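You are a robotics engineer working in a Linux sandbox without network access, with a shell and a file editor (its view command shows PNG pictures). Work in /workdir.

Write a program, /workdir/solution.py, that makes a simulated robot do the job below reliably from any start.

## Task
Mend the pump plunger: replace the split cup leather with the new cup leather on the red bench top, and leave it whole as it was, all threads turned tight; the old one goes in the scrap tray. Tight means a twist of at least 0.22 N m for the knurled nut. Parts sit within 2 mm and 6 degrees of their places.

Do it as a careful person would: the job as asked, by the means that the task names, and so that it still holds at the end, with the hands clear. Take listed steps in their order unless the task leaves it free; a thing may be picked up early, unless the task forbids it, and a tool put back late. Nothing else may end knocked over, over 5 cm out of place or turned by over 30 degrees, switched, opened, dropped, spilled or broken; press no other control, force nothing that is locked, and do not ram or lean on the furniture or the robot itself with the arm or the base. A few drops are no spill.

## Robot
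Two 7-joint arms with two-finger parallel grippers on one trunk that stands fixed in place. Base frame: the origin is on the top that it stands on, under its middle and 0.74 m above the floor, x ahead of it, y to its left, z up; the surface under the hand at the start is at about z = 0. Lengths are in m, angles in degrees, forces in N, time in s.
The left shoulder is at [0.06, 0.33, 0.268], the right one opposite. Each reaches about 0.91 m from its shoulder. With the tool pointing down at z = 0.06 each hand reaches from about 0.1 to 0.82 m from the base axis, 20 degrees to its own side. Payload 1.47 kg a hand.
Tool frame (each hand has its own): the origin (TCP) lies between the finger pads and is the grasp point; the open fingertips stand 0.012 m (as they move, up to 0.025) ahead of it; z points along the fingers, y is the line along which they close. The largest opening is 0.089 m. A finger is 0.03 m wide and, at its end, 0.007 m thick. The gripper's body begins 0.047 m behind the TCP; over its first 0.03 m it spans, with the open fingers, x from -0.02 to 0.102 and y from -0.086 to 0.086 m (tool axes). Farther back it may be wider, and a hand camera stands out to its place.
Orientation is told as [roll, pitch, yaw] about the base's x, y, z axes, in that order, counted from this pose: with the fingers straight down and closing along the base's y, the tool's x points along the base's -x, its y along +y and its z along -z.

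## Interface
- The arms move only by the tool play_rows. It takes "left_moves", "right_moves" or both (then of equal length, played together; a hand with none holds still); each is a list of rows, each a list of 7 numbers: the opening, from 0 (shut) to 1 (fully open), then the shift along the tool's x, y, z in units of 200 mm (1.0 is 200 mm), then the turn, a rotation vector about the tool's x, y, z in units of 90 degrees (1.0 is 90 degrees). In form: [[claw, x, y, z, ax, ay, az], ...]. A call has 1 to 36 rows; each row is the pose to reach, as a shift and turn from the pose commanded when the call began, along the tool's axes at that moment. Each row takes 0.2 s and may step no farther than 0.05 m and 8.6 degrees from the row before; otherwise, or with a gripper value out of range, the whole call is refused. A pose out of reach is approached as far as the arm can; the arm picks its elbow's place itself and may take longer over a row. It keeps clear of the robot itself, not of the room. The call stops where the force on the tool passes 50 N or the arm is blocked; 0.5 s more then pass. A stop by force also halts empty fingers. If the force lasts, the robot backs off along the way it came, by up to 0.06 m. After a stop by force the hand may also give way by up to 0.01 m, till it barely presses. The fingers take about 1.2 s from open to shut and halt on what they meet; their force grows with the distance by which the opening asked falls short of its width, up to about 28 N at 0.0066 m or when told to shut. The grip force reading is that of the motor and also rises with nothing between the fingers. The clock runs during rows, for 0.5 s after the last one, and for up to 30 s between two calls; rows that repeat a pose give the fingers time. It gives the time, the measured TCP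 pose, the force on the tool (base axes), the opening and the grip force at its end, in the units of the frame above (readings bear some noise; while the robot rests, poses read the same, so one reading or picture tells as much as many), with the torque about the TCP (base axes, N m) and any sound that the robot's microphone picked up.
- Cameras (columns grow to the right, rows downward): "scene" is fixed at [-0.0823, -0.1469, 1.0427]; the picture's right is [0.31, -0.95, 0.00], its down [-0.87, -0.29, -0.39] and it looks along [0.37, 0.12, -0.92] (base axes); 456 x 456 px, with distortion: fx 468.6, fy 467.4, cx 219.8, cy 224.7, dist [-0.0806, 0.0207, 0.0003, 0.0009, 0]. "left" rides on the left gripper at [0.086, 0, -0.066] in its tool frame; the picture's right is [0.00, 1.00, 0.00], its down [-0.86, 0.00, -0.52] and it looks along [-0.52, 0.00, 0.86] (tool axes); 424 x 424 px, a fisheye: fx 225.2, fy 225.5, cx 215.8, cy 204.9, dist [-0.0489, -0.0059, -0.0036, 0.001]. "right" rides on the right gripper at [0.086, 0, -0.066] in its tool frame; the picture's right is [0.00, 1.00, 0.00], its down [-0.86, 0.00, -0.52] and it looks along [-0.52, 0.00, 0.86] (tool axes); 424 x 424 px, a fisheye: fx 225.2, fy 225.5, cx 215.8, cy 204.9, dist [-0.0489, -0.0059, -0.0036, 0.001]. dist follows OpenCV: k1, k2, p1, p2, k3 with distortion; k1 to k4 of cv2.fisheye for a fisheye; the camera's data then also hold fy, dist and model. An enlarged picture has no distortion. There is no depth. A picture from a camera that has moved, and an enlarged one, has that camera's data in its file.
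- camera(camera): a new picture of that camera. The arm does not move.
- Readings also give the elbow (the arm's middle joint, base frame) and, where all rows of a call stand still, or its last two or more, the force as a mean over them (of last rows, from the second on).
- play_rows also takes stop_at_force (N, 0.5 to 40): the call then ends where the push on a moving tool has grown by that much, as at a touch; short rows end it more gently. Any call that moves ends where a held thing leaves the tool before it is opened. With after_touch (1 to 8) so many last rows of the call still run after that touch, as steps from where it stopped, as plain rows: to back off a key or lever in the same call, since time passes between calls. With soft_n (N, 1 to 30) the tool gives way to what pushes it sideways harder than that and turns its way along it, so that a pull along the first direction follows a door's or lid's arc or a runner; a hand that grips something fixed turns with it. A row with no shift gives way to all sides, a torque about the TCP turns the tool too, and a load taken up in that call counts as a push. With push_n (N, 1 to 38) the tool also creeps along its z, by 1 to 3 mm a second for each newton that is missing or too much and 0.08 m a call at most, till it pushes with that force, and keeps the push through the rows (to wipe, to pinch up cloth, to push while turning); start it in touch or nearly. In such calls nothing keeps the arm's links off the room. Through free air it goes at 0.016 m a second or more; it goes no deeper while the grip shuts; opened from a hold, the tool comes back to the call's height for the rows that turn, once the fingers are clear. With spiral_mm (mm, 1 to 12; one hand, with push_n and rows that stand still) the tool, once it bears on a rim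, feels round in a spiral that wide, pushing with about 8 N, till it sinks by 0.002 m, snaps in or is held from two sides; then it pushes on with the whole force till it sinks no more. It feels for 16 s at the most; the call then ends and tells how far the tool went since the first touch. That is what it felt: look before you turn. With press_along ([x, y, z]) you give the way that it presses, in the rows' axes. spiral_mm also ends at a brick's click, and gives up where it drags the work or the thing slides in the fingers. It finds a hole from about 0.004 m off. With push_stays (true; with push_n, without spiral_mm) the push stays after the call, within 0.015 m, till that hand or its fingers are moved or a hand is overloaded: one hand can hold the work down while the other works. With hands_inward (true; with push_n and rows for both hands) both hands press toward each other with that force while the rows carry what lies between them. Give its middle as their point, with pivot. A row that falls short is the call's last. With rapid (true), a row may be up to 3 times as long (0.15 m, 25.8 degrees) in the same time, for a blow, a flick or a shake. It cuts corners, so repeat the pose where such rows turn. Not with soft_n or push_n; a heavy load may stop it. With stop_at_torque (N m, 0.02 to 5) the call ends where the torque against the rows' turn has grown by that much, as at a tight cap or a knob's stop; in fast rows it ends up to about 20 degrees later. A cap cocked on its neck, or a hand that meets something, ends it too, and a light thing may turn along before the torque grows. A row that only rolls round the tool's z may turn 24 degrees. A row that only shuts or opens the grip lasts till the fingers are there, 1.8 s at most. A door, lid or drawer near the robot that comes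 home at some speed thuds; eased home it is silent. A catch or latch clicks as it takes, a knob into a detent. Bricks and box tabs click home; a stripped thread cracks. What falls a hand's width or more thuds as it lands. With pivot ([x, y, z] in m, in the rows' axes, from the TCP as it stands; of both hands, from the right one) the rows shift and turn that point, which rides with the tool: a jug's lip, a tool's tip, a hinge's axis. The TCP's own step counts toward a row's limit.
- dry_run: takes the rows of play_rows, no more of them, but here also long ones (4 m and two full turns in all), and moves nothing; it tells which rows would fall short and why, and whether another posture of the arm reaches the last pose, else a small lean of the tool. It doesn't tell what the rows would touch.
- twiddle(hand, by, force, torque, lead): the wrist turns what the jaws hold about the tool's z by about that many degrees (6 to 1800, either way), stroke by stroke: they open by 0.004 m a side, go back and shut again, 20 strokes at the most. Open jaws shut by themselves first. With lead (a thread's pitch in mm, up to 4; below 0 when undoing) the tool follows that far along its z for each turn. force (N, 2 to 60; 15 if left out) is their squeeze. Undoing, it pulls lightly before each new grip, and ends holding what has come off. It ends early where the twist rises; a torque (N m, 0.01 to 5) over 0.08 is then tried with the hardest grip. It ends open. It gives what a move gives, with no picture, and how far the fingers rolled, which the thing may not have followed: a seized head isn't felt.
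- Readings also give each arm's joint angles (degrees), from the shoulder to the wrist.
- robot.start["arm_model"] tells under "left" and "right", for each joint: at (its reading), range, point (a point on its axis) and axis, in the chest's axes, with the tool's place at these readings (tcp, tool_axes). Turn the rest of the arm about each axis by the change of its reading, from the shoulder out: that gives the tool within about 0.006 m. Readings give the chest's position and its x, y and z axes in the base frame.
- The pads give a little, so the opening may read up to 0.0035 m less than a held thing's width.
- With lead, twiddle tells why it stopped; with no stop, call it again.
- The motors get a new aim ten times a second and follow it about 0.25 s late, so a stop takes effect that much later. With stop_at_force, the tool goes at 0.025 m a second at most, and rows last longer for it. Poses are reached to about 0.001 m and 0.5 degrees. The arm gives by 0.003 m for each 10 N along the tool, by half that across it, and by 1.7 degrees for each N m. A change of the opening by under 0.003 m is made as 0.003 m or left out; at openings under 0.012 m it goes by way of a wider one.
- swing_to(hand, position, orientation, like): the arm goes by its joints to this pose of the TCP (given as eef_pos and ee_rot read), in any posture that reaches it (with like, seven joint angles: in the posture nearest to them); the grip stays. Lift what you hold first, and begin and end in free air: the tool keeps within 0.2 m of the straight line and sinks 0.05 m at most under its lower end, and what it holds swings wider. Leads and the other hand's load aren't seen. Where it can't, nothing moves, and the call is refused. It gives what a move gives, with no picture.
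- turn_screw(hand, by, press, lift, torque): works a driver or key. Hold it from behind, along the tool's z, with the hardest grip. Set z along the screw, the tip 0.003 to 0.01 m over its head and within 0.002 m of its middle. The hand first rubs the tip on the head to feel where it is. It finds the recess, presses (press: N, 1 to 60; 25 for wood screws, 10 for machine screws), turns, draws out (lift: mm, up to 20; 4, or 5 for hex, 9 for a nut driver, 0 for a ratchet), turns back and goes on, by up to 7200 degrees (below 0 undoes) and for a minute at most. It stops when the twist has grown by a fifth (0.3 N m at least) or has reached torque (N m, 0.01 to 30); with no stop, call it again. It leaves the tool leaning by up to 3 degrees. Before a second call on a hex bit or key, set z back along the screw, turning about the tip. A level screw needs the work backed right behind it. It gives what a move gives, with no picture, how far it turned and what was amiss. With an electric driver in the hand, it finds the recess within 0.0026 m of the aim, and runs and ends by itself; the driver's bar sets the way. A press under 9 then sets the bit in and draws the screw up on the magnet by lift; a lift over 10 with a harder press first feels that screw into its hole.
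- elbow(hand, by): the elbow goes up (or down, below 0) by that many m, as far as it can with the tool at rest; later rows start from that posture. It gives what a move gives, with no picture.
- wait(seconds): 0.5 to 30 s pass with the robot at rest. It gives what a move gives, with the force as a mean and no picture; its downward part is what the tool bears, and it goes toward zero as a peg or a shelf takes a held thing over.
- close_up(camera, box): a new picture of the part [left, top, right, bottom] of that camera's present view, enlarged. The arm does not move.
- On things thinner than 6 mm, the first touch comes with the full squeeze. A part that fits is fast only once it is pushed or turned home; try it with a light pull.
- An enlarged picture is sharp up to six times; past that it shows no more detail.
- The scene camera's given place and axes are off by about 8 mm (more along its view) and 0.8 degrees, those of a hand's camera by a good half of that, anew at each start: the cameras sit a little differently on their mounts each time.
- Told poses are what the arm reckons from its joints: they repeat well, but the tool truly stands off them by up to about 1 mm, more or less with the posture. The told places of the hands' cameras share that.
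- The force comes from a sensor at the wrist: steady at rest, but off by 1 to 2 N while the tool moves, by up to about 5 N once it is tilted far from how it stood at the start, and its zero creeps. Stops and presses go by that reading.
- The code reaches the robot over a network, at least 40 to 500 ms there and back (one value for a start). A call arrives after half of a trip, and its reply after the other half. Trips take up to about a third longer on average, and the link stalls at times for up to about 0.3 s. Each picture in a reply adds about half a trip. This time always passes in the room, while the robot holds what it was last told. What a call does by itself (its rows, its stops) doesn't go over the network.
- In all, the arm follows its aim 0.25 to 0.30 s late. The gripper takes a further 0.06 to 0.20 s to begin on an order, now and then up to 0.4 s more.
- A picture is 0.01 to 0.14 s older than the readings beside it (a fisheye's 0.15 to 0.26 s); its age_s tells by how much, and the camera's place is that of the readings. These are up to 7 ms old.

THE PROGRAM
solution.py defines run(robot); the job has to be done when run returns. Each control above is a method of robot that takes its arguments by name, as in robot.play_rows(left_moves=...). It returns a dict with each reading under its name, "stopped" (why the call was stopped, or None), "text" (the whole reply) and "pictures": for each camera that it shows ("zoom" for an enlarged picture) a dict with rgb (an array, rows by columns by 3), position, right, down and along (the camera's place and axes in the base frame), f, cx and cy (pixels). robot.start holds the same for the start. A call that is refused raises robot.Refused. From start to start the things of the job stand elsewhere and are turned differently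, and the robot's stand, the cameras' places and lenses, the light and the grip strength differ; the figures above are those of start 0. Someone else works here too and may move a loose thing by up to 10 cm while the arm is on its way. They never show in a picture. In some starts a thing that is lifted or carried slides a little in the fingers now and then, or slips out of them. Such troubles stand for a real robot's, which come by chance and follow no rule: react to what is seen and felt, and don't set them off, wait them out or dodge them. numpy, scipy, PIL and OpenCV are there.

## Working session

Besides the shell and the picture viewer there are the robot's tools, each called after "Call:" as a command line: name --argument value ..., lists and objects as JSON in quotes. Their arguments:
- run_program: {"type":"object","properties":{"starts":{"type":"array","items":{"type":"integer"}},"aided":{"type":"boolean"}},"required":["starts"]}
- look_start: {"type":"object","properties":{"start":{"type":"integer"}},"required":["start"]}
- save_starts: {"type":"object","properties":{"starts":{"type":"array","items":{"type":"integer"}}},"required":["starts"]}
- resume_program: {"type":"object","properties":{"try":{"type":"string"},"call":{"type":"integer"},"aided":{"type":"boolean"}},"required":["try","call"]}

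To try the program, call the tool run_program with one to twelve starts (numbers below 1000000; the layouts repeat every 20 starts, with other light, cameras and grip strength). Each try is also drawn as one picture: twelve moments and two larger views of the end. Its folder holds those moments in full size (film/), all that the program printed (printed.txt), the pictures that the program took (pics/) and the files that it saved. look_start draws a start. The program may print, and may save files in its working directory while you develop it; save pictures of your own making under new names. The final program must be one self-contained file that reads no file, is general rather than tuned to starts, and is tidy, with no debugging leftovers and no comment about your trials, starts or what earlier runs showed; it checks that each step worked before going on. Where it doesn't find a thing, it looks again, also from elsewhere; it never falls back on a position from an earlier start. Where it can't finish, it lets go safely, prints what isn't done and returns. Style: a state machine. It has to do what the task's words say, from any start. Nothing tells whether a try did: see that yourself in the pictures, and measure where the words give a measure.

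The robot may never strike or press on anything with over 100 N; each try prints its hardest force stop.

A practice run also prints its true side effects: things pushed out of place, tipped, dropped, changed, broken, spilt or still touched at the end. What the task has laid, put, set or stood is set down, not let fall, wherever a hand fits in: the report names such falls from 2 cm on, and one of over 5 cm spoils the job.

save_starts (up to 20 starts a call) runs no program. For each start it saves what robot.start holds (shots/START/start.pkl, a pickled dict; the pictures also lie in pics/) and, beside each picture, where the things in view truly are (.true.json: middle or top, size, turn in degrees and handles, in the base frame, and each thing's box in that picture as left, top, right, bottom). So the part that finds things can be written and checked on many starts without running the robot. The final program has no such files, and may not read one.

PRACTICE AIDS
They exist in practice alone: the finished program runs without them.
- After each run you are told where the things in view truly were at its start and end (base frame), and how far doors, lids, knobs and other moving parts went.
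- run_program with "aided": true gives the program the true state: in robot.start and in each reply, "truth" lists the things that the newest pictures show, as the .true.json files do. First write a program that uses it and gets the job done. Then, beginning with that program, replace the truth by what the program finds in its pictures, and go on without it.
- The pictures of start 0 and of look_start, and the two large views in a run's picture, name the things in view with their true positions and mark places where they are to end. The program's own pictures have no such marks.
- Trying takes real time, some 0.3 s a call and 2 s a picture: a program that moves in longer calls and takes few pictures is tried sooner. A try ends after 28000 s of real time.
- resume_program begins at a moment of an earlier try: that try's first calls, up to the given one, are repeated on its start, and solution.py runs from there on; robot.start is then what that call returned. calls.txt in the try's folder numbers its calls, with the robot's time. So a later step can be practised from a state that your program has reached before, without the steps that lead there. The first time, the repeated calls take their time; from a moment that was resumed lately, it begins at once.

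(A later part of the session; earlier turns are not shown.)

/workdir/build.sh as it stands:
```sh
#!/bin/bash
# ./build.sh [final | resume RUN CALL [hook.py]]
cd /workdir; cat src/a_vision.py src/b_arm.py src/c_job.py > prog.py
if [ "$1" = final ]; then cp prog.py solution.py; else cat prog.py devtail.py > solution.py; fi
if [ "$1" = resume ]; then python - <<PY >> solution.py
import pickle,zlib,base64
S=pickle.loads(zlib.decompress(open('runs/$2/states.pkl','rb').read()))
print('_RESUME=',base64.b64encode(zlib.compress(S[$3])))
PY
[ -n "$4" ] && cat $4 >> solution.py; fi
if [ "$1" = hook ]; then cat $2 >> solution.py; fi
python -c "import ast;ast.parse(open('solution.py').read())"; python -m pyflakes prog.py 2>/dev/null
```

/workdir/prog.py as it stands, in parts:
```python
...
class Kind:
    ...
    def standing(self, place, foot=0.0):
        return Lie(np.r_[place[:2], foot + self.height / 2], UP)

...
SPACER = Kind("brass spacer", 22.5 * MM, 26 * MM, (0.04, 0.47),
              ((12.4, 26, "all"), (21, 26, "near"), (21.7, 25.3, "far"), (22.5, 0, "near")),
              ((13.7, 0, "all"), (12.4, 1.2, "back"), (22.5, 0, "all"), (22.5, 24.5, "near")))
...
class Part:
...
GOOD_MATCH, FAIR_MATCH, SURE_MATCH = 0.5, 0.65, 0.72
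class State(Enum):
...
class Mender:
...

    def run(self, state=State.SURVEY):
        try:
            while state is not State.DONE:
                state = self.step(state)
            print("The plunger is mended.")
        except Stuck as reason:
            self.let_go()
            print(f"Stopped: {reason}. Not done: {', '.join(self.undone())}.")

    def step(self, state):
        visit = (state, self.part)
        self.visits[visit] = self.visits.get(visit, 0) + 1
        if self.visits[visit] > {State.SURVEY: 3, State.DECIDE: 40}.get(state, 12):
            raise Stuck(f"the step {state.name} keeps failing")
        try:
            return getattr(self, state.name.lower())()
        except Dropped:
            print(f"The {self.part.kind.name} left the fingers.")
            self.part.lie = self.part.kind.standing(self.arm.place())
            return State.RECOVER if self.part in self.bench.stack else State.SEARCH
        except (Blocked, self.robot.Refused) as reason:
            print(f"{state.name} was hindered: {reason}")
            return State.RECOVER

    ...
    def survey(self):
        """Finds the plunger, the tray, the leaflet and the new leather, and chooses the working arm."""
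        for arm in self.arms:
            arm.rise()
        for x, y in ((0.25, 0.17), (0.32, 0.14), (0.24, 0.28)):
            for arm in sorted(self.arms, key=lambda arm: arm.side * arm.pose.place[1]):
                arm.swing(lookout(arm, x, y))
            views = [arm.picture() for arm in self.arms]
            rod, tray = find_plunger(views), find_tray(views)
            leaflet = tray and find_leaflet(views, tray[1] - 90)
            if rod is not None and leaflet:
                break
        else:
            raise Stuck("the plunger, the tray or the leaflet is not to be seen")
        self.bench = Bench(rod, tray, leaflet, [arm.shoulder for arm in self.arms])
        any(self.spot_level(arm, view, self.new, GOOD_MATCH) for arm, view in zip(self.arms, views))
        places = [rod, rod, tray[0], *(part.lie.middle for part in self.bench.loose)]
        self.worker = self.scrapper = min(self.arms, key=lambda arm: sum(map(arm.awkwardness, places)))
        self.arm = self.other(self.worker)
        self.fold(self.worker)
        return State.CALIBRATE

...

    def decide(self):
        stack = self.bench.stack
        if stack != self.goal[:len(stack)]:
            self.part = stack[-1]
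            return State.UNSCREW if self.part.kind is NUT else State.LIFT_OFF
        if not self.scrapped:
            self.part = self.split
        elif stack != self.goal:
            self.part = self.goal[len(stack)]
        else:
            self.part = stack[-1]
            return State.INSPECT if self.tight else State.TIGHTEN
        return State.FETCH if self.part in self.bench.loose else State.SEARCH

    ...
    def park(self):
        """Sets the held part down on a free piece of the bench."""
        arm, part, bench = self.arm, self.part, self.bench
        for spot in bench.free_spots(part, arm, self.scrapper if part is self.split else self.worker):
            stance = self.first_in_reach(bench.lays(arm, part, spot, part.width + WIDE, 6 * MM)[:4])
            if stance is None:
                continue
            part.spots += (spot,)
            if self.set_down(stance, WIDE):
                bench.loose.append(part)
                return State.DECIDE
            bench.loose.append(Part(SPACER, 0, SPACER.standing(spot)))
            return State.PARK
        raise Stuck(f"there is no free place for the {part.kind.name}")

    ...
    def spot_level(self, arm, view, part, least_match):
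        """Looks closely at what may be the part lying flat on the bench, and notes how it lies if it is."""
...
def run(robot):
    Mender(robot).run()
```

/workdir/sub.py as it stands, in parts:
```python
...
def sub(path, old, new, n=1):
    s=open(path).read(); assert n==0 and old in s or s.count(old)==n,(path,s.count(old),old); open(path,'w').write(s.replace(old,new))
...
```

```bash
cd /workdir && cat devtail.py | head -80; cat sub.py
```

```text
# ======== development logging ========
import pickle as _pk, traceback as _tb, time as _tm
_RESUME=None; _HOOK=None; _LOG=[]; _F=[None]
def _w(*a): print(*a,file=_F[0],flush=True)
class _Proxy:
    def __init__(s,r): s.r=r; s.start=r.start; s.Refused=r.Refused; s.truth=r.start.get('truth'); s.n=0
    def __getattr__(s,name):
        def f(**kw):
            s.n+=1
            try: r=getattr(s.r,name)(**kw)
            except s.Refused as e: _w(s.n,name,'REFUSED',e); _LOG.append((name,kw,{'refused':str(e)})); raise
            _LOG.append((name,kw,r))
            h=kw.get('hand') or kw.get('camera') or ('left' if 'left_moves' in kw else 'right')
            if r.get('truth'): s.truth=r['truth']
            if name=='dry_run': _w('  ',s.n,'dry',r['text'][:110].replace('\n',' ')); return r
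            if 'time' not in r: _w('  ',s.n,name); return r
            x=[l[:110] for l in r['text'].split('\n') if 'heard' in l or 'out of reach' in l]
            m=_M[0]; T=''
            if m is not None and m.part is not None and r.get('truth'):
                c=[t for t in r['truth'] if t['name']==m.part.kind.name and (t['name']!='cup leather' or True)]
                if c: t=min(c,key=lambda t:np.linalg.norm(np.array(t['centre'])-r[h+'_eef_pos'])); T=f"T{t['centre']} y{t['yaw']:.0f} t{t['tilt']}"
            g={k:v for k,v in kw.items() if k.startswith('stop')}
            _w(f"  {s.n} [{r['time']}] {'' if name=='play_rows' else name[:5]} {h[0]} p{r[h+'_eef_pos']} r{r[h+'_ee_rot']} F{r[h+'_ft_force']} Mz{r[h+'_moment'][2]} g{r[h+'_finger_gap']} j{[round(j) for j in r[h+'_joint angles']]} {T} {list(g.values()) or ''} {'STOP'+r['stopped'][14:18] if 'as far along' in (r['stopped'] or '') else (r['stopped'] or '')[:110]} {x or ''}")
            return r
        return f
_M=[None]; _FITS=[]
def _wrap(name):
    f=globals()[name]
    def g(view,kind,foot,*a,**k):
        out=f(view,kind,foot,*a,**k)
        if out[1]>0.5 or name!='fit_loose': _w('    FIT',name[4:],kind.name,np.round(out[0].middle*1e3,1).tolist(),'t',round(np.degrees(np.arccos(out[0].axis[2]))),'az',round(bearing(out[0].axis)),'exp',np.round(foot.middle*1e3,1).tolist(),'m',round(out[1],2),'c',round(colour_match(view,kind,out[0]),2))
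        _FITS.append((_M[0].robot.n,name,kind.name,out[0].numbers,out[1],view.position.copy(),view.axes.copy(),view.tool_axes,view.tcp,view.bench_hue,view.n)); return out
    globals()[name]=g
for _n in [n for n in list(globals()) if n.startswith('fit_') and n!='fit_part']: _wrap(_n)
_vo=Arm.view_of
def _v(self,p):
    v=_vo(self,p); v.n=self.robot.n; return v
Arm.view_of=_v
_cal=calibrate
def calibrate(v,p):
    o=_cal(v,p); _w('    CAL',np.round(o[0],2),np.round(o[1]*1e3,2),round(o[2],2)); return o
_go=Arm.follow
def _g(self,goal,*a,**k):
    o=_go(self,goal,*a,**k); e=(self.place()-self.pose.place)*1e3; r=unit(self.pose.place[:2]-self.shoulder)
    _F[0].seek(_F[0].tell()-1); _w(f" E r{e[:2]@r:.1f} t{e[1]*r[0]-e[0]*r[1]:.1f} z{e[2]:.1f}"); return o
Arm.follow=_g
_STATES={}
_CL={c.__name__:c for c in (Part,Kind,Pose,Arm,View,State,Lie,Bench)}
class _P(_pk.Pickler):
    def persistent_id(s,o):
        if isinstance(o,_Proxy): return 'robot'
        if isinstance(o,Kind): return 'K'+[n for n,v in globals().items() if v is o][0]
        if isinstance(o,type) and o.__name__ in _CL and _CL[o.__name__] is o: return 'C'+o.__name__
class _U(_pk.Unpickler):
    def persistent_load(s,p): return s.robot if p=='robot' else globals()[p[1:]]
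def _dump(m,state):
    import io; b=io.BytesIO()
    keep=[(a,a.reply) for a in m.arms]
    for a in m.arms: a.reply={k:v for k,v in a.reply.items() if k not in('pictures','arm_model','truth')}
    _P(b).dump((state.name,{k:v for k,v in m.__dict__.items() if k!='visits'})); _STATES[m.robot.n]=b.getvalue()
    for a,r in keep: a.reply=r
_step=Mender.step
def _st(self,state):
    _w(state.name,self.part.kind.name if self.part else '','@',self.robot.n); _dump(self,state); return _step(self,state)
Mender.step=_st
def run(robot):
    _F[0]=open('log.txt','w'); p=_Proxy(robot); t0=_tm.time()
    try:
        if _RESUME:
            import io,zlib,base64
            u=_U(io.BytesIO(zlib.decompress(base64.b64decode(_RESUME)))); u.robot=p; name,dd=u.load()
            m=Mender.__new__(Mender); m.__dict__.update(dd); m.visits={}; _M[0]=m; p.n=0
            if _HOOK: _HOOK(m,State[name])
            else: m.run(State[name])
        else:
            m=Mender(p); _M[0]=m; m.run()
    except Exception: print(_tb.format_exc()[-900:]); _w(_tb.format_exc())
    _w('END real',round(_tm.time()-t0))
A,B,C='/workdir/src/a_vision.py','/workdir/src/b_arm.py','/workdir/src/c_job.py'
def sub(path, old, new, n=1):
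    s=open(path).read(); assert n==0 and old in s or s.count(old)==n,(path,s.count(old),old); open(path,'w').write(s.replace(old,new))
def cut(path, first, last, new):
    """replace from the text first up to (not including) the text last"""
    s=open(path).read(); assert s.count(first)==1,(s.count(first),first); i=s.index(first); j=s.index(last,i+1) if last else len(s)
    open(path,'w').write(s[:i]+new+s[j:])
```

```bash
cd /workdir && cp -r src src_v2 && cat > tmp/e_final.py <<'EOF'
from sub import *
sub(C, '''        any(self.spot_level(arm, view, self.new, GOOD_MATCH) for arm, view in zip(self.arms, views))
''', '''        for arm, view in zip(self.arms, views):
            if self.spot_level(arm, view, self.new, GOOD_MATCH):
                break
''')
sub(C, '''    def run(self, state=State.SURVEY):
        try:
''', '''    def run(self):
        state = State.SURVEY
        try:
''')
sub(C, '''            bench.loose.append(Part(SPACER, 0, SPACER.standing(spot)))
''', '''            bench.loose.append(Part(SPACER, 0, SPACER.standing(spot)))  # stands in for what the part met there
''')
sub(C, '''    def step(self, state):
        visit =''', '''    def step(self, state):
        """Runs one state. A slip, a move that is hindered or a fit that fails leads to a state that deals with it."""
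        visit =''')
sub(C, "        except (Blocked, self.robot.Refused) as reason:\n", "        except (Blocked, self.robot.Refused, ValueError) as reason:\n")
sub(C, '''    def decide(self):
''', '''    def decide(self):
        """Chooses the next part and step, from what is on the rod and what is to be on it."""
''')
EOF
PYTHONPATH=. python tmp/e_final.py && ./build.sh final && awk 'length>120' solution.py; diff -r src src_v2; grep -n -i "open(\|pickle\|truth\|debug\|todo\|trial\|start[0-9]\|print(" solution.py | grep -v "arm.open(\|\.open(" ; wc -l solution.py; cmp prog.py solution.py && echo same
```

```text
diff -r src/c_job.py src_v2/c_job.py
238,239c238
<     def run(self):
<         state = State.SURVEY
---
>     def run(self, state=State.SURVEY):
249d247
<         """Runs one state. A slip, a move that is hindered or a fit that fails leads to a state that deals with it."""
260c258
<         except (Blocked, self.robot.Refused, ValueError) as reason:
---
>         except (Blocked, self.robot.Refused) as reason:
281,283c279
<         for arm, view in zip(self.arms, views):
<             if self.spot_level(arm, view, self.new, GOOD_MATCH):
<                 break
---
>         any(self.spot_level(arm, view, self.new, GOOD_MATCH) for arm, view in zip(self.arms, views))
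300d295
<         """Chooses the next part and step, from what is on the rod and what is to be on it."""
354c349
<             bench.loose.append(Part(SPACER, 0, SPACER.standing(spot)))  # stands in for what the part met there
---
>             bench.loose.append(Part(SPACER, 0, SPACER.standing(spot)))
743:    def open(self, opening):
1016:            print("The plunger is mended.")
1019:            print(f"Stopped: {reason}. Not done: {', '.join(self.undone())}.")
1030:            print(f"The {self.part.kind.name} left the fingers.")
1034:            print(f"{state.name} was hindered: {reason}")
1645:            print("The hand could not be taken clear.")
1666 solution.py
same
```

Call:
run_program --starts '[60000,60021,60042,60063,60084,60105,60126,60147,60168,60189,60210,60231]'

```text
start 60000: the program ran to its end; ended at 636 s after 339 calls; force stops 0; side effects: none; picture: runs/034_start60000/film.png
truly, at the start (base frame, m): cup leather middle [0.078, 0.111, 0.008], turned 87.0 degrees; brass spacer middle [0.22, -0.05, 0.085], turned -90.0 degrees; cup leather middle [0.22, -0.05, 0.094], turned -90.0 degrees; iron follower middle [0.22, -0.05, 0.109], turned -90.0 degrees; fibre washer middle [0.22, -0.05, 0.119], turned -90.0 degrees; knurled nut middle [0.22, -0.05, 0.129], turned -90.0 degrees; split cup leather middle [0.22, -0.05, 0.064], turned -90.0 degrees; plunger scrap top [0.23, -0.25, 0.004], turned -90.0 degrees; plunger leaflet middle [0.501, 0.054, 0.133], turned -97.0 degrees; scrap tray middle [0.23, -0.25, 0.014], turned -90.0 degrees
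truly, at the end (base frame, m): cup leather middle [0.22, -0.05, 0.064], turned 110.0 degrees; brass spacer middle [0.22, -0.049, 0.085], turned -92.0 degrees; cup leather middle [0.22, -0.05, 0.094], turned -93.0 degrees; iron follower middle [0.22, -0.05, 0.109], turned 84.0 degrees; fibre washer middle [0.22, -0.049, 0.119], turned -95.0 degrees; knurled nut middle [0.22, -0.05, 0.129], turned 50.0 degrees; split cup leather middle [0.233, -0.249, 0.012], turned -145.0 degrees; plunger scrap top [0.23, -0.25, 0.004], turned -90.0 degrees; scrap tray middle [0.23, -0.25, 0.014], turned -90.0 degrees; plunger leaflet middle [0.501, 0.054, 0.133], turned -97.0 degrees
The iron follower left the fingers.
The plunger is mended.

start 60021: the program ran to its end; ended at 634 s after 320 calls; force stops 0; side effects: none; picture: runs/034_start60021/film.png
truly, at the start (base frame, m): cup leather middle [0.357, 0.334, 0.008], turned -137.0 degrees; brass spacer middle [0.332, 0.163, 0.085], turned -135.0 degrees; cup leather middle [0.332, 0.163, 0.094], turned -135.0 degrees; iron follower middle [0.332, 0.163, 0.109], turned -135.0 degrees; fibre washer middle [0.332, 0.163, 0.119], turned -135.0 degrees; knurled nut middle [0.332, 0.163, 0.129], turned -135.0 degrees; split cup leather middle [0.332, 0.163, 0.064], turned -135.0 degrees; plunger scrap top [0.198, 0.014, 0.004], turned -135.0 degrees; plunger leaflet middle [0.57, 0.08, 0.133], turned -120.0 degrees; scrap tray middle [0.198, 0.014, 0.014], turned -135.0 degrees
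truly, at the end (base frame, m): cup leather middle [0.333, 0.163, 0.064], turned 149.0 degrees; brass spacer middle [0.332, 0.163, 0.085], turned -147.0 degrees; cup leather middle [0.333, 0.163, 0.094], turned -109.0 degrees; iron follower middle [0.332, 0.162, 0.109], turned -141.0 degrees; fibre washer middle [0.332, 0.163, 0.119], turned -144.0 degrees; knurled nut middle [0.332, 0.163, 0.129], turned 28.0 degrees; split cup leather middle [0.2, 0.017, 0.012], turned -149.0 degrees; plunger scrap top [0.198, 0.014, 0.004], turned -135.0 degrees; plunger leaflet middle [0.57, 0.08, 0.133], turned -120.0 degrees; scrap tray middle [0.198, 0.014, 0.014], turned -135.0 degrees
The plunger is mended.

start 60042: the program ran to its end; ended at 548 s after 303 calls; force stops 0; side effects: none; picture: runs/034_start60042/film.png
truly, at the start (base frame, m): cup leather middle [0.271, 0.262, 0.008], turned -90.0 degrees; brass spacer middle [0.403, 0.234, 0.085], turned -135.0 degrees; cup leather middle [0.403, 0.234, 0.094], turned -135.0 degrees; iron follower middle [0.403, 0.234, 0.109], turned -135.0 degrees; fibre washer middle [0.403, 0.234, 0.119], turned -135.0 degrees; knurled nut middle [0.403, 0.234, 0.129], turned -135.0 degrees; split cup leather middle [0.403, 0.234, 0.064], turned -135.0 degrees; plunger scrap top [0.269, 0.085, 0.004], turned -135.0 degrees; plunger leaflet middle [0.575, 0.071, 0.133], turned -133.0 degrees; scrap tray middle [0.269, 0.085, 0.014], turned -135.0 degrees
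truly, at the end (base frame, m): cup leather middle [0.403, 0.234, 0.064], turned -108.0 degrees; brass spacer middle [0.403, 0.234, 0.085], turned -136.0 degrees; cup leather middle [0.403, 0.233, 0.094], turned -138.0 degrees; iron follower middle [0.403, 0.234, 0.109], turned -138.0 degrees; fibre washer middle [0.404, 0.233, 0.119], turned -139.0 degrees; knurled nut middle [0.403, 0.234, 0.129], turned 21.0 degrees; split cup leather middle [0.269, 0.082, 0.012], turned -169.0 degrees; plunger scrap top [0.269, 0.085, 0.004], turned -135.0 degrees; plunger leaflet middle [0.575, 0.071, 0.133], turned -133.0 degrees; scrap tray middle [0.269, 0.085, 0.014], turned -135.0 degrees
The plunger is mended.

start 60063: the program ran to its end; ended at 561 s after 315 calls; force stops 0; side effects: none; picture: runs/034_start60063/film.png
truly, at the start (base frame, m): cup leather middle [0.193, 0.142, 0.008], turned -172.0 degrees; brass spacer middle [0.17, 0.0, 0.085], turned -90.0 degrees; cup leather middle [0.17, 0.0, 0.094], turned -90.0 degrees; iron follower middle [0.17, 0.0, 0.109], turned -90.0 degrees; fibre washer middle [0.17, 0.0, 0.119], turned -90.0 degrees; knurled nut middle [0.17, 0.0, 0.129], turned -90.0 degrees; split cup leather middle [0.17, 0.0, 0.064], turned -90.0 degrees; plunger scrap top [0.18, -0.2, 0.004], turned -90.0 degrees; plunger leaflet middle [0.49, 0.012, 0.133], turned -105.0 degrees; scrap tray middle [0.18, -0.2, 0.014], turned -90.0 degrees
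truly, at the end (base frame, m): cup leather middle [0.17, 0.0, 0.064], turned -151.0 degrees; brass spacer middle [0.17, 0.0, 0.085], turned -92.0 degrees; cup leather middle [0.17, 0.0, 0.094], turned -93.0 degrees; iron follower middle [0.17, 0.0, 0.109], turned -103.0 degrees; fibre washer middle [0.17, 0.0, 0.119], turned -104.0 degrees; knurled nut middle [0.17, 0.0, 0.129], turned 68.0 degrees; split cup leather middle [0.184, -0.204, 0.012], turned -66.0 degrees; plunger scrap top [0.18, -0.2, 0.004], turned -90.0 degrees; scrap tray middle [0.18, -0.2, 0.014], turned -90.0 degrees; plunger leaflet middle [0.49, 0.012, 0.133], turned -105.0 degrees
The plunger is mended.

start 60084: the program ran to its end; ended at 659 s after 343 calls; force stops 0; side effects: none; picture: runs/034_start60084/film.png
truly, at the start (base frame, m): cup leather middle [0.298, 0.232, 0.008], turned -129.0 degrees; brass spacer middle [0.262, 0.092, 0.085], turned -135.0 degrees; cup leather middle [0.262, 0.092, 0.094], turned -135.0 degrees; iron follower middle [0.262, 0.092, 0.109], turned -135.0 degrees; fibre washer middle [0.262, 0.092, 0.119], turned -135.0 degrees; knurled nut middle [0.262, 0.092, 0.129], turned -135.0 degrees; split cup leather middle [0.262, 0.092, 0.064], turned -135.0 degrees; plunger scrap top [0.127, -0.057, 0.004], turned -135.0 degrees; plunger leaflet middle [0.53, 0.05, 0.133], turned -139.0 degrees
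truly, at the end (base frame, m): cup leather middle [0.261, 0.092, 0.064], turned -172.0 degrees; brass spacer middle [0.262, 0.092, 0.085], turned -136.0 degrees; cup leather middle [0.262, 0.092, 0.094], turned -137.0 degrees; iron follower middle [0.262, 0.092, 0.109], turned -108.0 degrees; fibre washer middle [0.262, 0.091, 0.119], turned -139.0 degrees; knurled nut middle [0.262, 0.092, 0.129], turned 11.0 degrees; split cup leather middle [0.13, -0.063, 0.012], turned -135.0 degrees; plunger scrap top [0.127, -0.057, 0.004], turned -135.0 degrees; plunger leaflet middle [0.53, 0.05, 0.133], turned -139.0 degrees; scrap tray middle [0.127, -0.057, 0.014], turned -135.0 degrees
The plunger is mended.

start 60105: the program ran to its end; ended at 689 s after 328 calls; force stops 0; side effects: none; picture: runs/034_start60105/film.png
truly, at the start (base frame, m): cup leather middle [0.377, 0.213, 0.008], turned -169.0 degrees; brass spacer middle [0.262, 0.092, 0.085], turned -135.0 degrees; cup leather middle [0.262, 0.092, 0.094], turned -135.0 degrees; iron follower middle [0.262, 0.092, 0.109], turned -135.0 degrees; fibre washer middle [0.262, 0.092, 0.119], turned -135.0 degrees; knurled nut middle [0.262, 0.092, 0.129], turned -135.0 degrees; split cup leather middle [0.262, 0.092, 0.064], turned -135.0 degrees; plunger scrap top [0.127, -0.057, 0.004], turned -135.0 degrees; plunger leaflet middle [0.566, -0.018, 0.133], turned -156.0 degrees; scrap tray middle [0.127, -0.057, 0.014], turned -135.0 degrees
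truly, at the end (base frame, m): cup leather middle [0.262, 0.092, 0.064], turned 141.0 degrees; brass spacer middle [0.262, 0.092, 0.085], turned -137.0 degrees; cup leather middle [0.262, 0.091, 0.094], turned -132.0 degrees; iron follower middle [0.262, 0.091, 0.109], turned -133.0 degrees; fibre washer middle [0.262, 0.091, 0.119], turned -139.0 degrees; knurled nut middle [0.262, 0.092, 0.129], turned 113.0 degrees; split cup leather middle [0.13, -0.057, 0.012], turned -135.0 degrees; plunger scrap top [0.127, -0.057, 0.004], turned -135.0 degrees; scrap tray middle [0.127, -0.057, 0.014], turned -135.0 degrees; plunger leaflet middle [0.566, -0.018, 0.133], turned -156.0 degrees
The plunger is mended.

start 60126: the program ran to its end; ended at 570 s after 318 calls; force stops 0; side effects: none; picture: runs/034_start60126/film.png
truly, at the start (base frame, m): cup leather middle [0.221, 0.094, 0.008], turned -147.0 degrees; brass spacer middle [0.27, -0.1, 0.085], turned -90.0 degrees; cup leather middle [0.27, -0.1, 0.094], turned -90.0 degrees; iron follower middle [0.27, -0.1, 0.109], turned -90.0 degrees; fibre washer middle [0.27, -0.1, 0.119], turned -90.0 degrees; knurled nut middle [0.27, -0.1, 0.129], turned -90.0 degrees; split cup leather middle [0.27, -0.1, 0.064], turned -90.0 degrees; plunger scrap top [0.28, -0.3, 0.004], turned -90.0 degrees; plunger leaflet middle [0.522, 0.047, 0.133], turned -106.0 degrees; scrap tray middle [0.28, -0.3, 0.014], turned -90.0 degrees
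truly, at the end (base frame, m): cup leather middle [0.27, -0.1, 0.064], turned -168.0 degrees; brass spacer middle [0.27, -0.1, 0.085], turned -93.0 degrees; cup leather middle [0.27, -0.099, 0.094], turned -103.0 degrees; iron follower middle [0.271, -0.1, 0.109], turned -94.0 degrees; fibre washer middle [0.271, -0.1, 0.119], turned -94.0 degrees; knurled nut middle [0.27, -0.1, 0.129], turned 62.0 degrees; split cup leather middle [0.283, -0.296, 0.012], turned -140.0 degrees; plunger scrap top [0.28, -0.3, 0.004], turned -90.0 degrees; scrap tray middle [0.28, -0.3, 0.014], turned -90.0 degrees; plunger leaflet middle [0.522, 0.047, 0.133], turned -106.0 degrees
The plunger is mended.

start 60147: the program ran to its end; ended at 556 s after 317 calls; force stops 0; side effects: none; picture: runs/034_start60147/film.png
truly, at the start (base frame, m): cup leather middle [0.112, 0.073, 0.008], turned -53.0 degrees; brass spacer middle [0.22, 0.0, 0.085], turned -90.0 degrees; cup leather middle [0.22, 0.0, 0.094], turned -90.0 degrees; iron follower middle [0.22, 0.0, 0.109], turned -90.0 degrees; fibre washer middle [0.22, 0.0, 0.119], turned -90.0 degrees; knurled nut middle [0.22, 0.0, 0.129], turned -90.0 degrees; split cup leather middle [0.22, 0.0, 0.064], turned -90.0 degrees; plunger scrap top [0.23, -0.2, 0.004], turned -90.0 degrees; plunger leaflet middle [0.512, 0.159, 0.133], turned -90.0 degrees; scrap tray middle [0.23, -0.2, 0.014], turned -90.0 degrees
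truly, at the end (base frame, m): cup leather middle [0.22, 0.0, 0.064], turned -52.0 degrees; brass spacer middle [0.22, 0.0, 0.085], turned -92.0 degrees; cup leather middle [0.22, 0.0, 0.094], turned -92.0 degrees; iron follower middle [0.22, -0.001, 0.109], turned -94.0 degrees; fibre washer middle [0.221, 0.0, 0.119], turned -96.0 degrees; knurled nut middle [0.22, 0.0, 0.129], turned 54.0 degrees; split cup leather middle [0.229, -0.201, 0.012], turned -157.0 degrees; plunger scrap top [0.23, -0.2, 0.004], turned -90.0 degrees; scrap tray middle [0.23, -0.2, 0.014], turned -90.0 degrees; plunger leaflet middle [0.512, 0.159, 0.133], turned -90.0 degrees
The plunger is mended.

start 60168: the program ran to its end; ended at 562 s after 311 calls; force stops 0; side effects: none; picture: runs/034_start60168/film.png
truly, at the start (base frame, m): cup leather middle [0.291, 0.157, 0.008], turned -163.0 degrees; brass spacer middle [0.22, 0.05, 0.085], turned -90.0 degrees; cup leather middle [0.22, 0.05, 0.094], turned -90.0 degrees; iron follower middle [0.22, 0.05, 0.109], turned -90.0 degrees; fibre washer middle [0.22, 0.05, 0.119], turned -90.0 degrees; knurled nut middle [0.22, 0.05, 0.129], turned -90.0 degrees; split cup leather middle [0.22, 0.05, 0.064], turned -90.0 degrees; plunger scrap top [0.23, -0.15, 0.004], turned -90.0 degrees; plunger leaflet middle [0.535, 0.123, 0.133], turned -92.0 degrees; scrap tray middle [0.23, -0.15, 0.014], turned -90.0 degrees
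truly, at the end (base frame, m): cup leather middle [0.22, 0.05, 0.064], turned 102.0 degrees; brass spacer middle [0.22, 0.05, 0.085], turned -92.0 degrees; cup leather middle [0.22, 0.05, 0.094], turned -93.0 degrees; iron follower middle [0.22, 0.049, 0.109], turned -143.0 degrees; fibre washer middle [0.22, 0.049, 0.119], turned -95.0 degrees; knurled nut middle [0.22, 0.05, 0.129], turned 64.0 degrees; split cup leather middle [0.229, -0.15, 0.012], turned -51.0 degrees; plunger scrap top [0.23, -0.15, 0.004], turned -90.0 degrees; scrap tray middle [0.23, -0.15, 0.014], turned -90.0 degrees; plunger leaflet middle [0.535, 0.123, 0.133], turned -92.0 degrees
The plunger is mended.

start 60189: the program ran to its end; ended at 630 s after 309 calls; force stops 0; side effects: none; picture: runs/034_start60189/film.png
truly, at the start (base frame, m): cup leather middle [0.149, 0.081, 0.008], turned -130.0 degrees; brass spacer middle [0.262, -0.092, 0.085], turned -45.0 degrees; cup leather middle [0.262, -0.092, 0.094], turned -45.0 degrees; iron follower middle [0.262, -0.092, 0.109], turned -45.0 degrees; fibre washer middle [0.262, -0.092, 0.119], turned -45.0 degrees; knurled nut middle [0.262, -0.092, 0.129], turned -45.0 degrees; split cup leather middle [0.262, -0.092, 0.064], turned -45.0 degrees; plunger scrap top [0.41, -0.226, 0.004], turned -45.0 degrees; plunger leaflet middle [0.462, 0.025, 0.133], turned -55.0 degrees; scrap tray middle [0.41, -0.226, 0.014], turned -45.0 degrees
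truly, at the end (base frame, m): cup leather middle [0.261, -0.092, 0.064], turned -149.0 degrees; brass spacer middle [0.262, -0.092, 0.085], turned -17.0 degrees; cup leather middle [0.262, -0.092, 0.094], turned -48.0 degrees; iron follower middle [0.261, -0.092, 0.109], turned -51.0 degrees; fibre washer middle [0.261, -0.092, 0.119], turned -51.0 degrees; knurled nut middle [0.262, -0.092, 0.129], turned 111.0 degrees; split cup leather middle [0.412, -0.223, 0.012], turned -58.0 degrees; plunger scrap top [0.41, -0.226, 0.004], turned -45.0 degrees; plunger leaflet middle [0.462, 0.025, 0.133], turned -55.0 degrees; scrap tray middle [0.41, -0.226, 0.014], turned -45.0 degrees
The plunger is mended.

start 60210: the program ran to its end; ended at 569 s after 313 calls; force stops 0; side effects: none; picture: runs/034_start60210/film.png
truly, at the start (base frame, m): cup leather middle [0.215, 0.216, 0.008], turned -170.0 degrees; brass spacer middle [0.22, 0.05, 0.085], turned -90.0 degrees; cup leather middle [0.22, 0.05, 0.094], turned -90.0 degrees; iron follower middle [0.22, 0.05, 0.109], turned -90.0 degrees; fibre washer middle [0.22, 0.05, 0.119], turned -90.0 degrees; knurled nut middle [0.22, 0.05, 0.129], turned -90.0 degrees; split cup leather middle [0.22, 0.05, 0.064], turned -90.0 degrees; plunger scrap top [0.23, -0.15, 0.004], turned -90.0 degrees; plunger leaflet middle [0.5, 0.087, 0.133], turned -77.0 degrees; scrap tray middle [0.23, -0.15, 0.014], turned -90.0 degrees
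truly, at the end (base frame, m): cup leather middle [0.22, 0.05, 0.064], turned 155.0 degrees; brass spacer middle [0.22, 0.05, 0.085], turned -102.0 degrees; cup leather middle [0.22, 0.049, 0.094], turned -116.0 degrees; iron follower middle [0.22, 0.049, 0.109], turned -93.0 degrees; fibre washer middle [0.22, 0.049, 0.119], turned -86.0 degrees; knurled nut middle [0.22, 0.05, 0.129], turned 54.0 degrees; split cup leather middle [0.229, -0.15, 0.012], turned -51.0 degrees; plunger scrap top [0.23, -0.15, 0.004], turned -90.0 degrees; plunger leaflet middle [0.5, 0.087, 0.133], turned -77.0 degrees; scrap tray middle [0.23, -0.15, 0.014], turned -90.0 degrees
The plunger is mended.

start 60231: the program ran to its end; ended at 681 s after 336 calls; force stops 0; side effects: none; picture: runs/034_start60231/film.png
truly, at the start (base frame, m): cup leather middle [0.173, 0.289, 0.008], turned -62.0 degrees; brass spacer middle [0.22, 0.05, 0.085], turned -90.0 degrees; cup leather middle [0.22, 0.05, 0.094], turned -90.0 degrees; iron follower middle [0.22, 0.05, 0.109], turned -90.0 degrees; fibre washer middle [0.22, 0.05, 0.119], turned -90.0 degrees; knurled nut middle [0.22, 0.05, 0.129], turned -90.0 degrees; split cup leather middle [0.22, 0.05, 0.064], turned -90.0 degrees; plunger scrap top [0.23, -0.15, 0.004], turned -90.0 degrees; plunger leaflet middle [0.51, 0.078, 0.133], turned -104.0 degrees
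truly, at the end (base frame, m): cup leather middle [0.22, 0.05, 0.064], turned -57.0 degrees; brass spacer middle [0.22, 0.05, 0.085], turned -60.0 degrees; cup leather middle [0.22, 0.05, 0.094], turned -93.0 degrees; iron follower middle [0.22, 0.051, 0.109], turned -94.0 degrees; fibre washer middle [0.22, 0.051, 0.119], turned -96.0 degrees; knurled nut middle [0.22, 0.05, 0.129], turned 57.0 degrees; split cup leather middle [0.232, -0.155, 0.012], turned -152.0 degrees; plunger scrap top [0.23, -0.15, 0.004], turned -90.0 degrees; scrap tray middle [0.23, -0.15, 0.014], turned -90.0 degrees; plunger leaflet middle [0.51, 0.078, 0.133], turned -104.0 degrees
The plunger is mended.
```

Call:
run_program --starts '[70012,70033,70054,70075,70096,70117,70138,70159,70161,70183,70209,70231]'

```text
start 70012: the program ran to its end; ended at 579 s after 318 calls; force stops 0; side effects: none; picture: runs/035_start70012/film.png
truly, at the start (base frame, m): cup leather middle [0.24, -0.012, 0.008], turned -149.0 degrees; brass spacer middle [0.32, -0.15, 0.085], turned -90.0 degrees; cup leather middle [0.32, -0.15, 0.094], turned -90.0 degrees; iron follower middle [0.32, -0.15, 0.109], turned -90.0 degrees; fibre washer middle [0.32, -0.15, 0.119], turned -90.0 degrees; knurled nut middle [0.32, -0.15, 0.129], turned -90.0 degrees; split cup leather middle [0.32, -0.15, 0.064], turned -90.0 degrees; plunger scrap top [0.33, -0.35, 0.004], turned -90.0 degrees; scrap tray middle [0.33, -0.35, 0.014], turned -90.0 degrees; plunger leaflet middle [0.597, -0.185, 0.133], turned -73.0 degrees
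truly, at the end (base frame, m): cup leather middle [0.32, -0.15, 0.064], turned -177.0 degrees; brass spacer middle [0.32, -0.15, 0.085], turned -161.0 degrees; cup leather middle [0.32, -0.15, 0.094], turned -92.0 degrees; iron follower middle [0.32, -0.15, 0.109], turned -94.0 degrees; fibre washer middle [0.321, -0.15, 0.119], turned -97.0 degrees; knurled nut middle [0.32, -0.15, 0.129], turned 59.0 degrees; split cup leather middle [0.328, -0.354, 0.012], turned -129.0 degrees; plunger scrap top [0.33, -0.35, 0.004], turned -90.0 degrees; plunger leaflet middle [0.597, -0.185, 0.133], turned -73.0 degrees; scrap tray middle [0.33, -0.35, 0.014], turned -90.0 degrees
The plunger is mended.

start 70033: the program ran to its end; ended at 563 s after 316 calls; force stops 0; side effects: none; picture: runs/035_start70033/film.png
truly, at the start (base frame, m): cup leather middle [0.208, 0.207, 0.008], turned -94.0 degrees; brass spacer middle [0.22, 0.05, 0.085], turned -90.0 degrees; cup leather middle [0.22, 0.05, 0.094], turned -90.0 degrees; iron follower middle [0.22, 0.05, 0.109], turned -90.0 degrees; fibre washer middle [0.22, 0.05, 0.119], turned -90.0 degrees; knurled nut middle [0.22, 0.05, 0.129], turned -90.0 degrees; split cup leather middle [0.22, 0.05, 0.064], turned -90.0 degrees; plunger scrap top [0.23, -0.15, 0.004], turned -90.0 degrees; plunger leaflet middle [0.541, 0.226, 0.133], turned -80.0 degrees; scrap tray middle [0.23, -0.15, 0.014], turned -90.0 degrees
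truly, at the end (base frame, m): cup leather middle [0.22, 0.05, 0.064], turned -126.0 degrees; brass spacer middle [0.22, 0.05, 0.085], turned -92.0 degrees; cup leather middle [0.22, 0.051, 0.094], turned -102.0 degrees; iron follower middle [0.22, 0.049, 0.109], turned -93.0 degrees; fibre washer middle [0.221, 0.049, 0.119], turned -95.0 degrees; knurled nut middle [0.22, 0.05, 0.129], turned 64.0 degrees; split cup leather middle [0.232, -0.15, 0.012], turned -51.0 degrees; plunger scrap top [0.23, -0.15, 0.004], turned -90.0 degrees; scrap tray middle [0.23, -0.15, 0.014], turned -90.0 degrees; plunger leaflet middle [0.541, 0.226, 0.133], turned -80.0 degrees
The plunger is mended.

start 70054: the program ran to its end; ended at 602 s after 329 calls; force stops 0; side effects: none; picture: runs/035_start70054/film.png
truly, at the start (base frame, m): cup leather middle [0.252, 0.153, 0.008], turned 45.0 degrees; brass spacer middle [0.27, -0.1, 0.085], turned -90.0 degrees; cup leather middle [0.27, -0.1, 0.094], turned -90.0 degrees; iron follower middle [0.27, -0.1, 0.109], turned -90.0 degrees; fibre washer middle [0.27, -0.1, 0.119], turned -90.0 degrees; knurled nut middle [0.27, -0.1, 0.129], turned -90.0 degrees; split cup leather middle [0.27, -0.1, 0.064], turned -90.0 degrees; plunger scrap top [0.28, -0.3, 0.004], turned -90.0 degrees; plunger leaflet middle [0.545, 0.023, 0.133], turned -73.0 degrees; scrap tray middle [0.28, -0.3, 0.014], turned -90.0 degrees
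truly, at the end (base frame, m): cup leather middle [0.27, -0.1, 0.064], turned 22.0 degrees; brass spacer middle [0.27, -0.1, 0.085], turned 117.0 degrees; cup leather middle [0.27, -0.1, 0.094], turned -94.0 degrees; iron follower middle [0.27, -0.1, 0.109], turned -104.0 degrees; fibre washer middle [0.27, -0.099, 0.119], turned -96.0 degrees; knurled nut middle [0.27, -0.1, 0.129], turned 61.0 degrees; split cup leather middle [0.28, -0.297, 0.012], turned -139.0 degrees; plunger scrap top [0.28, -0.3, 0.004], turned -90.0 degrees; scrap tray middle [0.28, -0.3, 0.014], turned -90.0 degrees; plunger leaflet middle [0.545, 0.023, 0.133], turned -73.0 degrees
The plunger is mended.

start 70075: the program ran to its end; ended at 572 s after 321 calls; force stops 0; side effects: none; picture: runs/035_start70075/film.png
truly, at the start (base frame, m): cup leather middle [0.222, 0.086, 0.008], turned -128.0 degrees; brass spacer middle [0.27, -0.1, 0.085], turned -90.0 degrees; cup leather middle [0.27, -0.1, 0.094], turned -90.0 degrees; iron follower middle [0.27, -0.1, 0.109], turned -90.0 degrees; fibre washer middle [0.27, -0.1, 0.119], turned -90.0 degrees; knurled nut middle [0.27, -0.1, 0.129], turned -90.0 degrees; split cup leather middle [0.27, -0.1, 0.064], turned -90.0 degrees; plunger scrap top [0.28, -0.3, 0.004], turned -90.0 degrees; plunger leaflet middle [0.496, -0.123, 0.133], turned -99.0 degrees; scrap tray middle [0.28, -0.3, 0.014], turned -90.0 degrees
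truly, at the end (base frame, m): cup leather middle [0.27, -0.1, 0.064], turned -120.0 degrees; brass spacer middle [0.271, -0.1, 0.085], turned -112.0 degrees; cup leather middle [0.271, -0.1, 0.094], turned -103.0 degrees; iron follower middle [0.271, -0.1, 0.109], turned -93.0 degrees; fibre washer middle [0.271, -0.099, 0.119], turned -93.0 degrees; knurled nut middle [0.27, -0.1, 0.129], turned 63.0 degrees; split cup leather middle [0.286, -0.303, 0.012], turned -141.0 degrees; plunger scrap top [0.28, -0.3, 0.004], turned -90.0 degrees; plunger leaflet middle [0.496, -0.123, 0.133], turned -99.0 degrees; scrap tray middle [0.28, -0.3, 0.014], turned -90.0 degrees
The plunger is mended.

start 70096: the program ran to its end; ended at 613 s after 343 calls; force stops 0; side effects: none; picture: runs/035_start70096/film.png
truly, at the start (base frame, m): cup leather middle [0.203, 0.236, 0.008], turned -39.0 degrees; brass spacer middle [0.262, 0.092, 0.085], turned -135.0 degrees; cup leather middle [0.262, 0.092, 0.094], turned -135.0 degrees; iron follower middle [0.262, 0.092, 0.109], turned -135.0 degrees; fibre washer middle [0.262, 0.092, 0.119], turned -135.0 degrees; knurled nut middle [0.262, 0.092, 0.129], turned -135.0 degrees; split cup leather middle [0.262, 0.092, 0.064], turned -135.0 degrees; plunger scrap top [0.127, -0.057, 0.004], turned -135.0 degrees; plunger leaflet middle [0.548, 0.005, 0.133], turned -150.0 degrees
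truly, at the end (base frame, m): cup leather middle [0.261, 0.092, 0.064], turned -107.0 degrees; brass spacer middle [0.262, 0.092, 0.085], turned -137.0 degrees; cup leather middle [0.262, 0.092, 0.094], turned -138.0 degrees; iron follower middle [0.262, 0.092, 0.109], turned -139.0 degrees; fibre washer middle [0.262, 0.091, 0.119], turned -151.0 degrees; knurled nut middle [0.262, 0.092, 0.129], turned 9.0 degrees; split cup leather middle [0.127, -0.064, 0.012], turned -145.0 degrees; plunger scrap top [0.127, -0.057, 0.004], turned -135.0 degrees; scrap tray middle [0.127, -0.057, 0.014], turned -135.0 degrees; plunger leaflet middle [0.548, 0.005, 0.133], turned -150.0 degrees
FETCH was hindered: a pose is out of reach
The plunger is mended.

start 70117: the program ran to its end; ended at 428 s after 213 calls; force stops 0; side effects: none; picture: runs/035_start70117/film.png
truly, at the start (base frame, m): cup leather middle [0.312, -0.06, 0.008], turned -161.0 degrees; brass spacer middle [0.22, -0.05, 0.085], turned -90.0 degrees; cup leather middle [0.22, -0.05, 0.094], turned -90.0 degrees; iron follower middle [0.22, -0.05, 0.109], turned -90.0 degrees; fibre washer middle [0.22, -0.05, 0.119], turned -90.0 degrees; knurled nut middle [0.22, -0.05, 0.129], turned -90.0 degrees; split cup leather middle [0.22, -0.05, 0.064], turned -90.0 degrees; plunger scrap top [0.23, -0.25, 0.004], turned -90.0 degrees; plunger leaflet middle [0.516, 0.01, 0.133], turned -84.0 degrees; scrap tray middle [0.23, -0.25, 0.014], turned -90.0 degrees
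truly, at the end (base frame, m): cup leather middle [0.312, -0.06, 0.008], turned -161.0 degrees; brass spacer middle [0.419, 0.301, 0.013], turned -66.0 degrees; cup leather middle [0.261, 0.151, 0.008], turned -82.0 degrees; iron follower middle [0.321, 0.05, 0.008], turned -84.0 degrees; fibre washer middle [0.321, -0.15, 0.002], turned -146.0 degrees; knurled nut middle [0.221, 0.07, 0.008], turned -4.0 degrees; split cup leather middle [0.22, -0.05, 0.064], turned -90.0 degrees; plunger scrap top [0.23, -0.25, 0.004], turned -90.0 degrees; plunger leaflet middle [0.516, 0.01, 0.133], turned -84.0 degrees
Stopped: the step PARK keeps failing. Not done: the split leather is not in the tray, the plunger is not put together with the new leather, the nut is not known to be tight.

start 70138: the program ran to its end; ended at 577 s after 318 calls; force stops 0; side effects: none; picture: runs/035_start70138/film.png
truly, at the start (base frame, m): cup leather middle [0.225, 0.262, 0.008], turned 61.0 degrees; brass spacer middle [0.22, 0.1, 0.085], turned -90.0 degrees; cup leather middle [0.22, 0.1, 0.094], turned -90.0 degrees; iron follower middle [0.22, 0.1, 0.109], turned -90.0 degrees; fibre washer middle [0.22, 0.1, 0.119], turned -90.0 degrees; knurled nut middle [0.22, 0.1, 0.129], turned -90.0 degrees; split cup leather middle [0.22, 0.1, 0.064], turned -90.0 degrees; plunger scrap top [0.23, -0.1, 0.004], turned -90.0 degrees; plunger leaflet middle [0.528, 0.278, 0.133], turned -101.0 degrees; scrap tray middle [0.23, -0.1, 0.014], turned -90.0 degrees
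truly, at the end (base frame, m): cup leather middle [0.22, 0.1, 0.064], turned 25.0 degrees; brass spacer middle [0.22, 0.1, 0.085], turned -91.0 degrees; cup leather middle [0.22, 0.1, 0.094], turned -102.0 degrees; iron follower middle [0.22, 0.1, 0.109], turned -93.0 degrees; fibre washer middle [0.22, 0.099, 0.119], turned -95.0 degrees; knurled nut middle [0.22, 0.1, 0.129], turned 61.0 degrees; split cup leather middle [0.229, -0.097, 0.012], turned -53.0 degrees; plunger scrap top [0.23, -0.1, 0.004], turned -90.0 degrees; scrap tray middle [0.23, -0.1, 0.014], turned -90.0 degrees; plunger leaflet middle [0.528, 0.278, 0.133], turned -101.0 degrees
The plunger is mended.

start 70159: the program ran to its end; ended at 659 s after 323 calls; force stops 0; side effects: none; picture: runs/035_start70159/film.png
truly, at the start (base frame, m): cup leather middle [0.471, 0.197, 0.008], turned 109.0 degrees; brass spacer middle [0.332, 0.163, 0.085], turned -135.0 degrees; cup leather middle [0.332, 0.163, 0.094], turned -135.0 degrees; iron follower middle [0.332, 0.163, 0.109], turned -135.0 degrees; fibre washer middle [0.332, 0.163, 0.119], turned -135.0 degrees; knurled nut middle [0.332, 0.163, 0.129], turned -135.0 degrees; split cup leather middle [0.332, 0.163, 0.064], turned -135.0 degrees; plunger scrap top [0.198, 0.014, 0.004], turned -135.0 degrees; plunger leaflet middle [0.58, 0.065, 0.133], turned -139.0 degrees; scrap tray middle [0.198, 0.014, 0.014], turned -135.0 degrees
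truly, at the end (base frame, m): cup leather middle [0.332, 0.163, 0.064], turned 52.0 degrees; brass spacer middle [0.332, 0.162, 0.085], turned -138.0 degrees; cup leather middle [0.333, 0.162, 0.094], turned -140.0 degrees; iron follower middle [0.333, 0.162, 0.109], turned -142.0 degrees; fibre washer middle [0.333, 0.163, 0.119], turned -144.0 degrees; knurled nut middle [0.332, 0.163, 0.129], turned -3.0 degrees; split cup leather middle [0.199, 0.012, 0.012], turned -149.0 degrees; plunger scrap top [0.198, 0.014, 0.004], turned -135.0 degrees; plunger leaflet middle [0.58, 0.065, 0.133], turned -139.0 degrees; scrap tray middle [0.198, 0.014, 0.014], turned -135.0 degrees
The plunger is mended.

start 70161: the program ran to its end; ended at 577 s after 316 calls; force stops 0; side effects: none; picture: runs/035_start70161/film.png
truly, at the start (base frame, m): cup leather middle [0.357, 0.334, 0.008], turned -137.0 degrees; brass spacer middle [0.332, 0.163, 0.085], turned -135.0 degrees; cup leather middle [0.332, 0.163, 0.094], turned -135.0 degrees; iron follower middle [0.332, 0.163, 0.109], turned -135.0 degrees; fibre washer middle [0.332, 0.163, 0.119], turned -135.0 degrees; knurled nut middle [0.332, 0.163, 0.129], turned -135.0 degrees; split cup leather middle [0.332, 0.163, 0.064], turned -135.0 degrees; plunger scrap top [0.198, 0.014, 0.004], turned -135.0 degrees; plunger leaflet middle [0.57, 0.08, 0.133], turned -120.0 degrees; scrap tray middle [0.198, 0.014, 0.014], turned -135.0 degrees
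truly, at the end (base frame, m): cup leather middle [0.332, 0.162, 0.064], turned -140.0 degrees; brass spacer middle [0.333, 0.163, 0.085], turned -136.0 degrees; cup leather middle [0.333, 0.162, 0.094], turned -137.0 degrees; iron follower middle [0.333, 0.163, 0.109], turned -99.0 degrees; fibre washer middle [0.333, 0.162, 0.119], turned -129.0 degrees; knurled nut middle [0.332, 0.163, 0.129], turned 4.0 degrees; split cup leather middle [0.197, 0.012, 0.012], turned -150.0 degrees; plunger scrap top [0.198, 0.014, 0.004], turned -135.0 degrees; plunger leaflet middle [0.57, 0.08, 0.133], turned -120.0 degrees; scrap tray middle [0.198, 0.014, 0.014], turned -135.0 degrees
The plunger is mended.

start 70183: the program ran to its end; ended at 690 s after 342 calls; force stops 0; side effects: none; picture: runs/035_start70183/film.png
truly, at the start (base frame, m): cup leather middle [0.193, 0.142, 0.008], turned -172.0 degrees; brass spacer middle [0.17, 0.0, 0.085], turned -90.0 degrees; cup leather middle [0.17, 0.0, 0.094], turned -90.0 degrees; iron follower middle [0.17, 0.0, 0.109], turned -90.0 degrees; fibre washer middle [0.17, 0.0, 0.119], turned -90.0 degrees; knurled nut middle [0.17, 0.0, 0.129], turned -90.0 degrees; split cup leather middle [0.17, 0.0, 0.064], turned -90.0 degrees; plunger scrap top [0.18, -0.2, 0.004], turned -90.0 degrees; plunger leaflet middle [0.49, 0.012, 0.133], turned -105.0 degrees; scrap tray middle [0.18, -0.2, 0.014], turned -90.0 degrees
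truly, at the end (base frame, m): cup leather middle [0.17, 0.0, 0.064], turned -150.0 degrees; brass spacer middle [0.17, 0.0, 0.085], turned -55.0 degrees; cup leather middle [0.17, -0.001, 0.094], turned -94.0 degrees; iron follower middle [0.17, 0.0, 0.109], turned -103.0 degrees; fibre washer middle [0.171, 0.0, 0.119], turned -87.0 degrees; knurled nut middle [0.17, 0.0, 0.129], turned 49.0 degrees; split cup leather middle [0.185, -0.203, 0.012], turned -66.0 degrees; plunger scrap top [0.18, -0.2, 0.004], turned -90.0 degrees; scrap tray middle [0.18, -0.2, 0.014], turned -90.0 degrees; plunger leaflet middle [0.49, 0.012, 0.133], turned -105.0 degrees
The plunger is mended.

start 70209: the program ran to its end; ended at 559 s after 312 calls; force stops 0; side effects: none; picture: runs/035_start70209/film.png
truly, at the start (base frame, m): cup leather middle [0.149, 0.081, 0.008], turned -130.0 degrees; brass spacer middle [0.262, -0.092, 0.085], turned -45.0 degrees; cup leather middle [0.262, -0.092, 0.094], turned -45.0 degrees; iron follower middle [0.262, -0.092, 0.109], turned -45.0 degrees; fibre washer middle [0.262, -0.092, 0.119], turned -45.0 degrees; knurled nut middle [0.262, -0.092, 0.129], turned -45.0 degrees; split cup leather middle [0.262, -0.092, 0.064], turned -45.0 degrees; plunger scrap top [0.41, -0.226, 0.004], turned -45.0 degrees; plunger leaflet middle [0.462, 0.025, 0.133], turned -55.0 degrees; scrap tray middle [0.41, -0.226, 0.014], turned -45.0 degrees
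truly, at the end (base frame, m): cup leather middle [0.262, -0.092, 0.064], turned -130.0 degrees; brass spacer middle [0.261, -0.092, 0.085], turned -47.0 degrees; cup leather middle [0.262, -0.092, 0.094], turned -48.0 degrees; iron follower middle [0.262, -0.092, 0.109], turned -49.0 degrees; fibre washer middle [0.262, -0.091, 0.119], turned -58.0 degrees; knurled nut middle [0.262, -0.092, 0.129], turned 120.0 degrees; split cup leather middle [0.404, -0.231, 0.012], turned -59.0 degrees; plunger scrap top [0.41, -0.226, 0.004], turned -45.0 degrees; plunger leaflet middle [0.462, 0.025, 0.133], turned -55.0 degrees; scrap tray middle [0.41, -0.226, 0.014], turned -45.0 degrees
The plunger is mended.

start 70231: the program ran to its end; ended at 688 s after 343 calls; force stops 0; side effects: none; picture: runs/035_start70231/film.png
truly, at the start (base frame, m): cup leather middle [0.173, 0.289, 0.008], turned -62.0 degrees; brass spacer middle [0.22, 0.05, 0.085], turned -90.0 degrees; cup leather middle [0.22, 0.05, 0.094], turned -90.0 degrees; iron follower middle [0.22, 0.05, 0.109], turned -90.0 degrees; fibre washer middle [0.22, 0.05, 0.119], turned -90.0 degrees; knurled nut middle [0.22, 0.05, 0.129], turned -90.0 degrees; split cup leather middle [0.22, 0.05, 0.064], turned -90.0 degrees; plunger scrap top [0.23, -0.15, 0.004], turned -90.0 degrees; plunger leaflet middle [0.51, 0.078, 0.133], turned -104.0 degrees; scrap tray middle [0.23, -0.15, 0.014], turned -90.0 degrees
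truly, at the end (base frame, m): cup leather middle [0.22, 0.05, 0.064], turned -13.0 degrees; brass spacer middle [0.22, 0.05, 0.085], turned -89.0 degrees; cup leather middle [0.219, 0.05, 0.094], turned -87.0 degrees; iron follower middle [0.22, 0.05, 0.109], turned -98.0 degrees; fibre washer middle [0.22, 0.051, 0.119], turned -95.0 degrees; knurled nut middle [0.22, 0.05, 0.129], turned 47.0 degrees; split cup leather middle [0.232, -0.153, 0.012], turned -151.0 degrees; plunger scrap top [0.23, -0.15, 0.004], turned -90.0 degrees; scrap tray middle [0.23, -0.15, 0.014], turned -90.0 degrees; plunger leaflet middle [0.51, 0.078, 0.133], turned -104.0 degrees
The plunger is mended.
```

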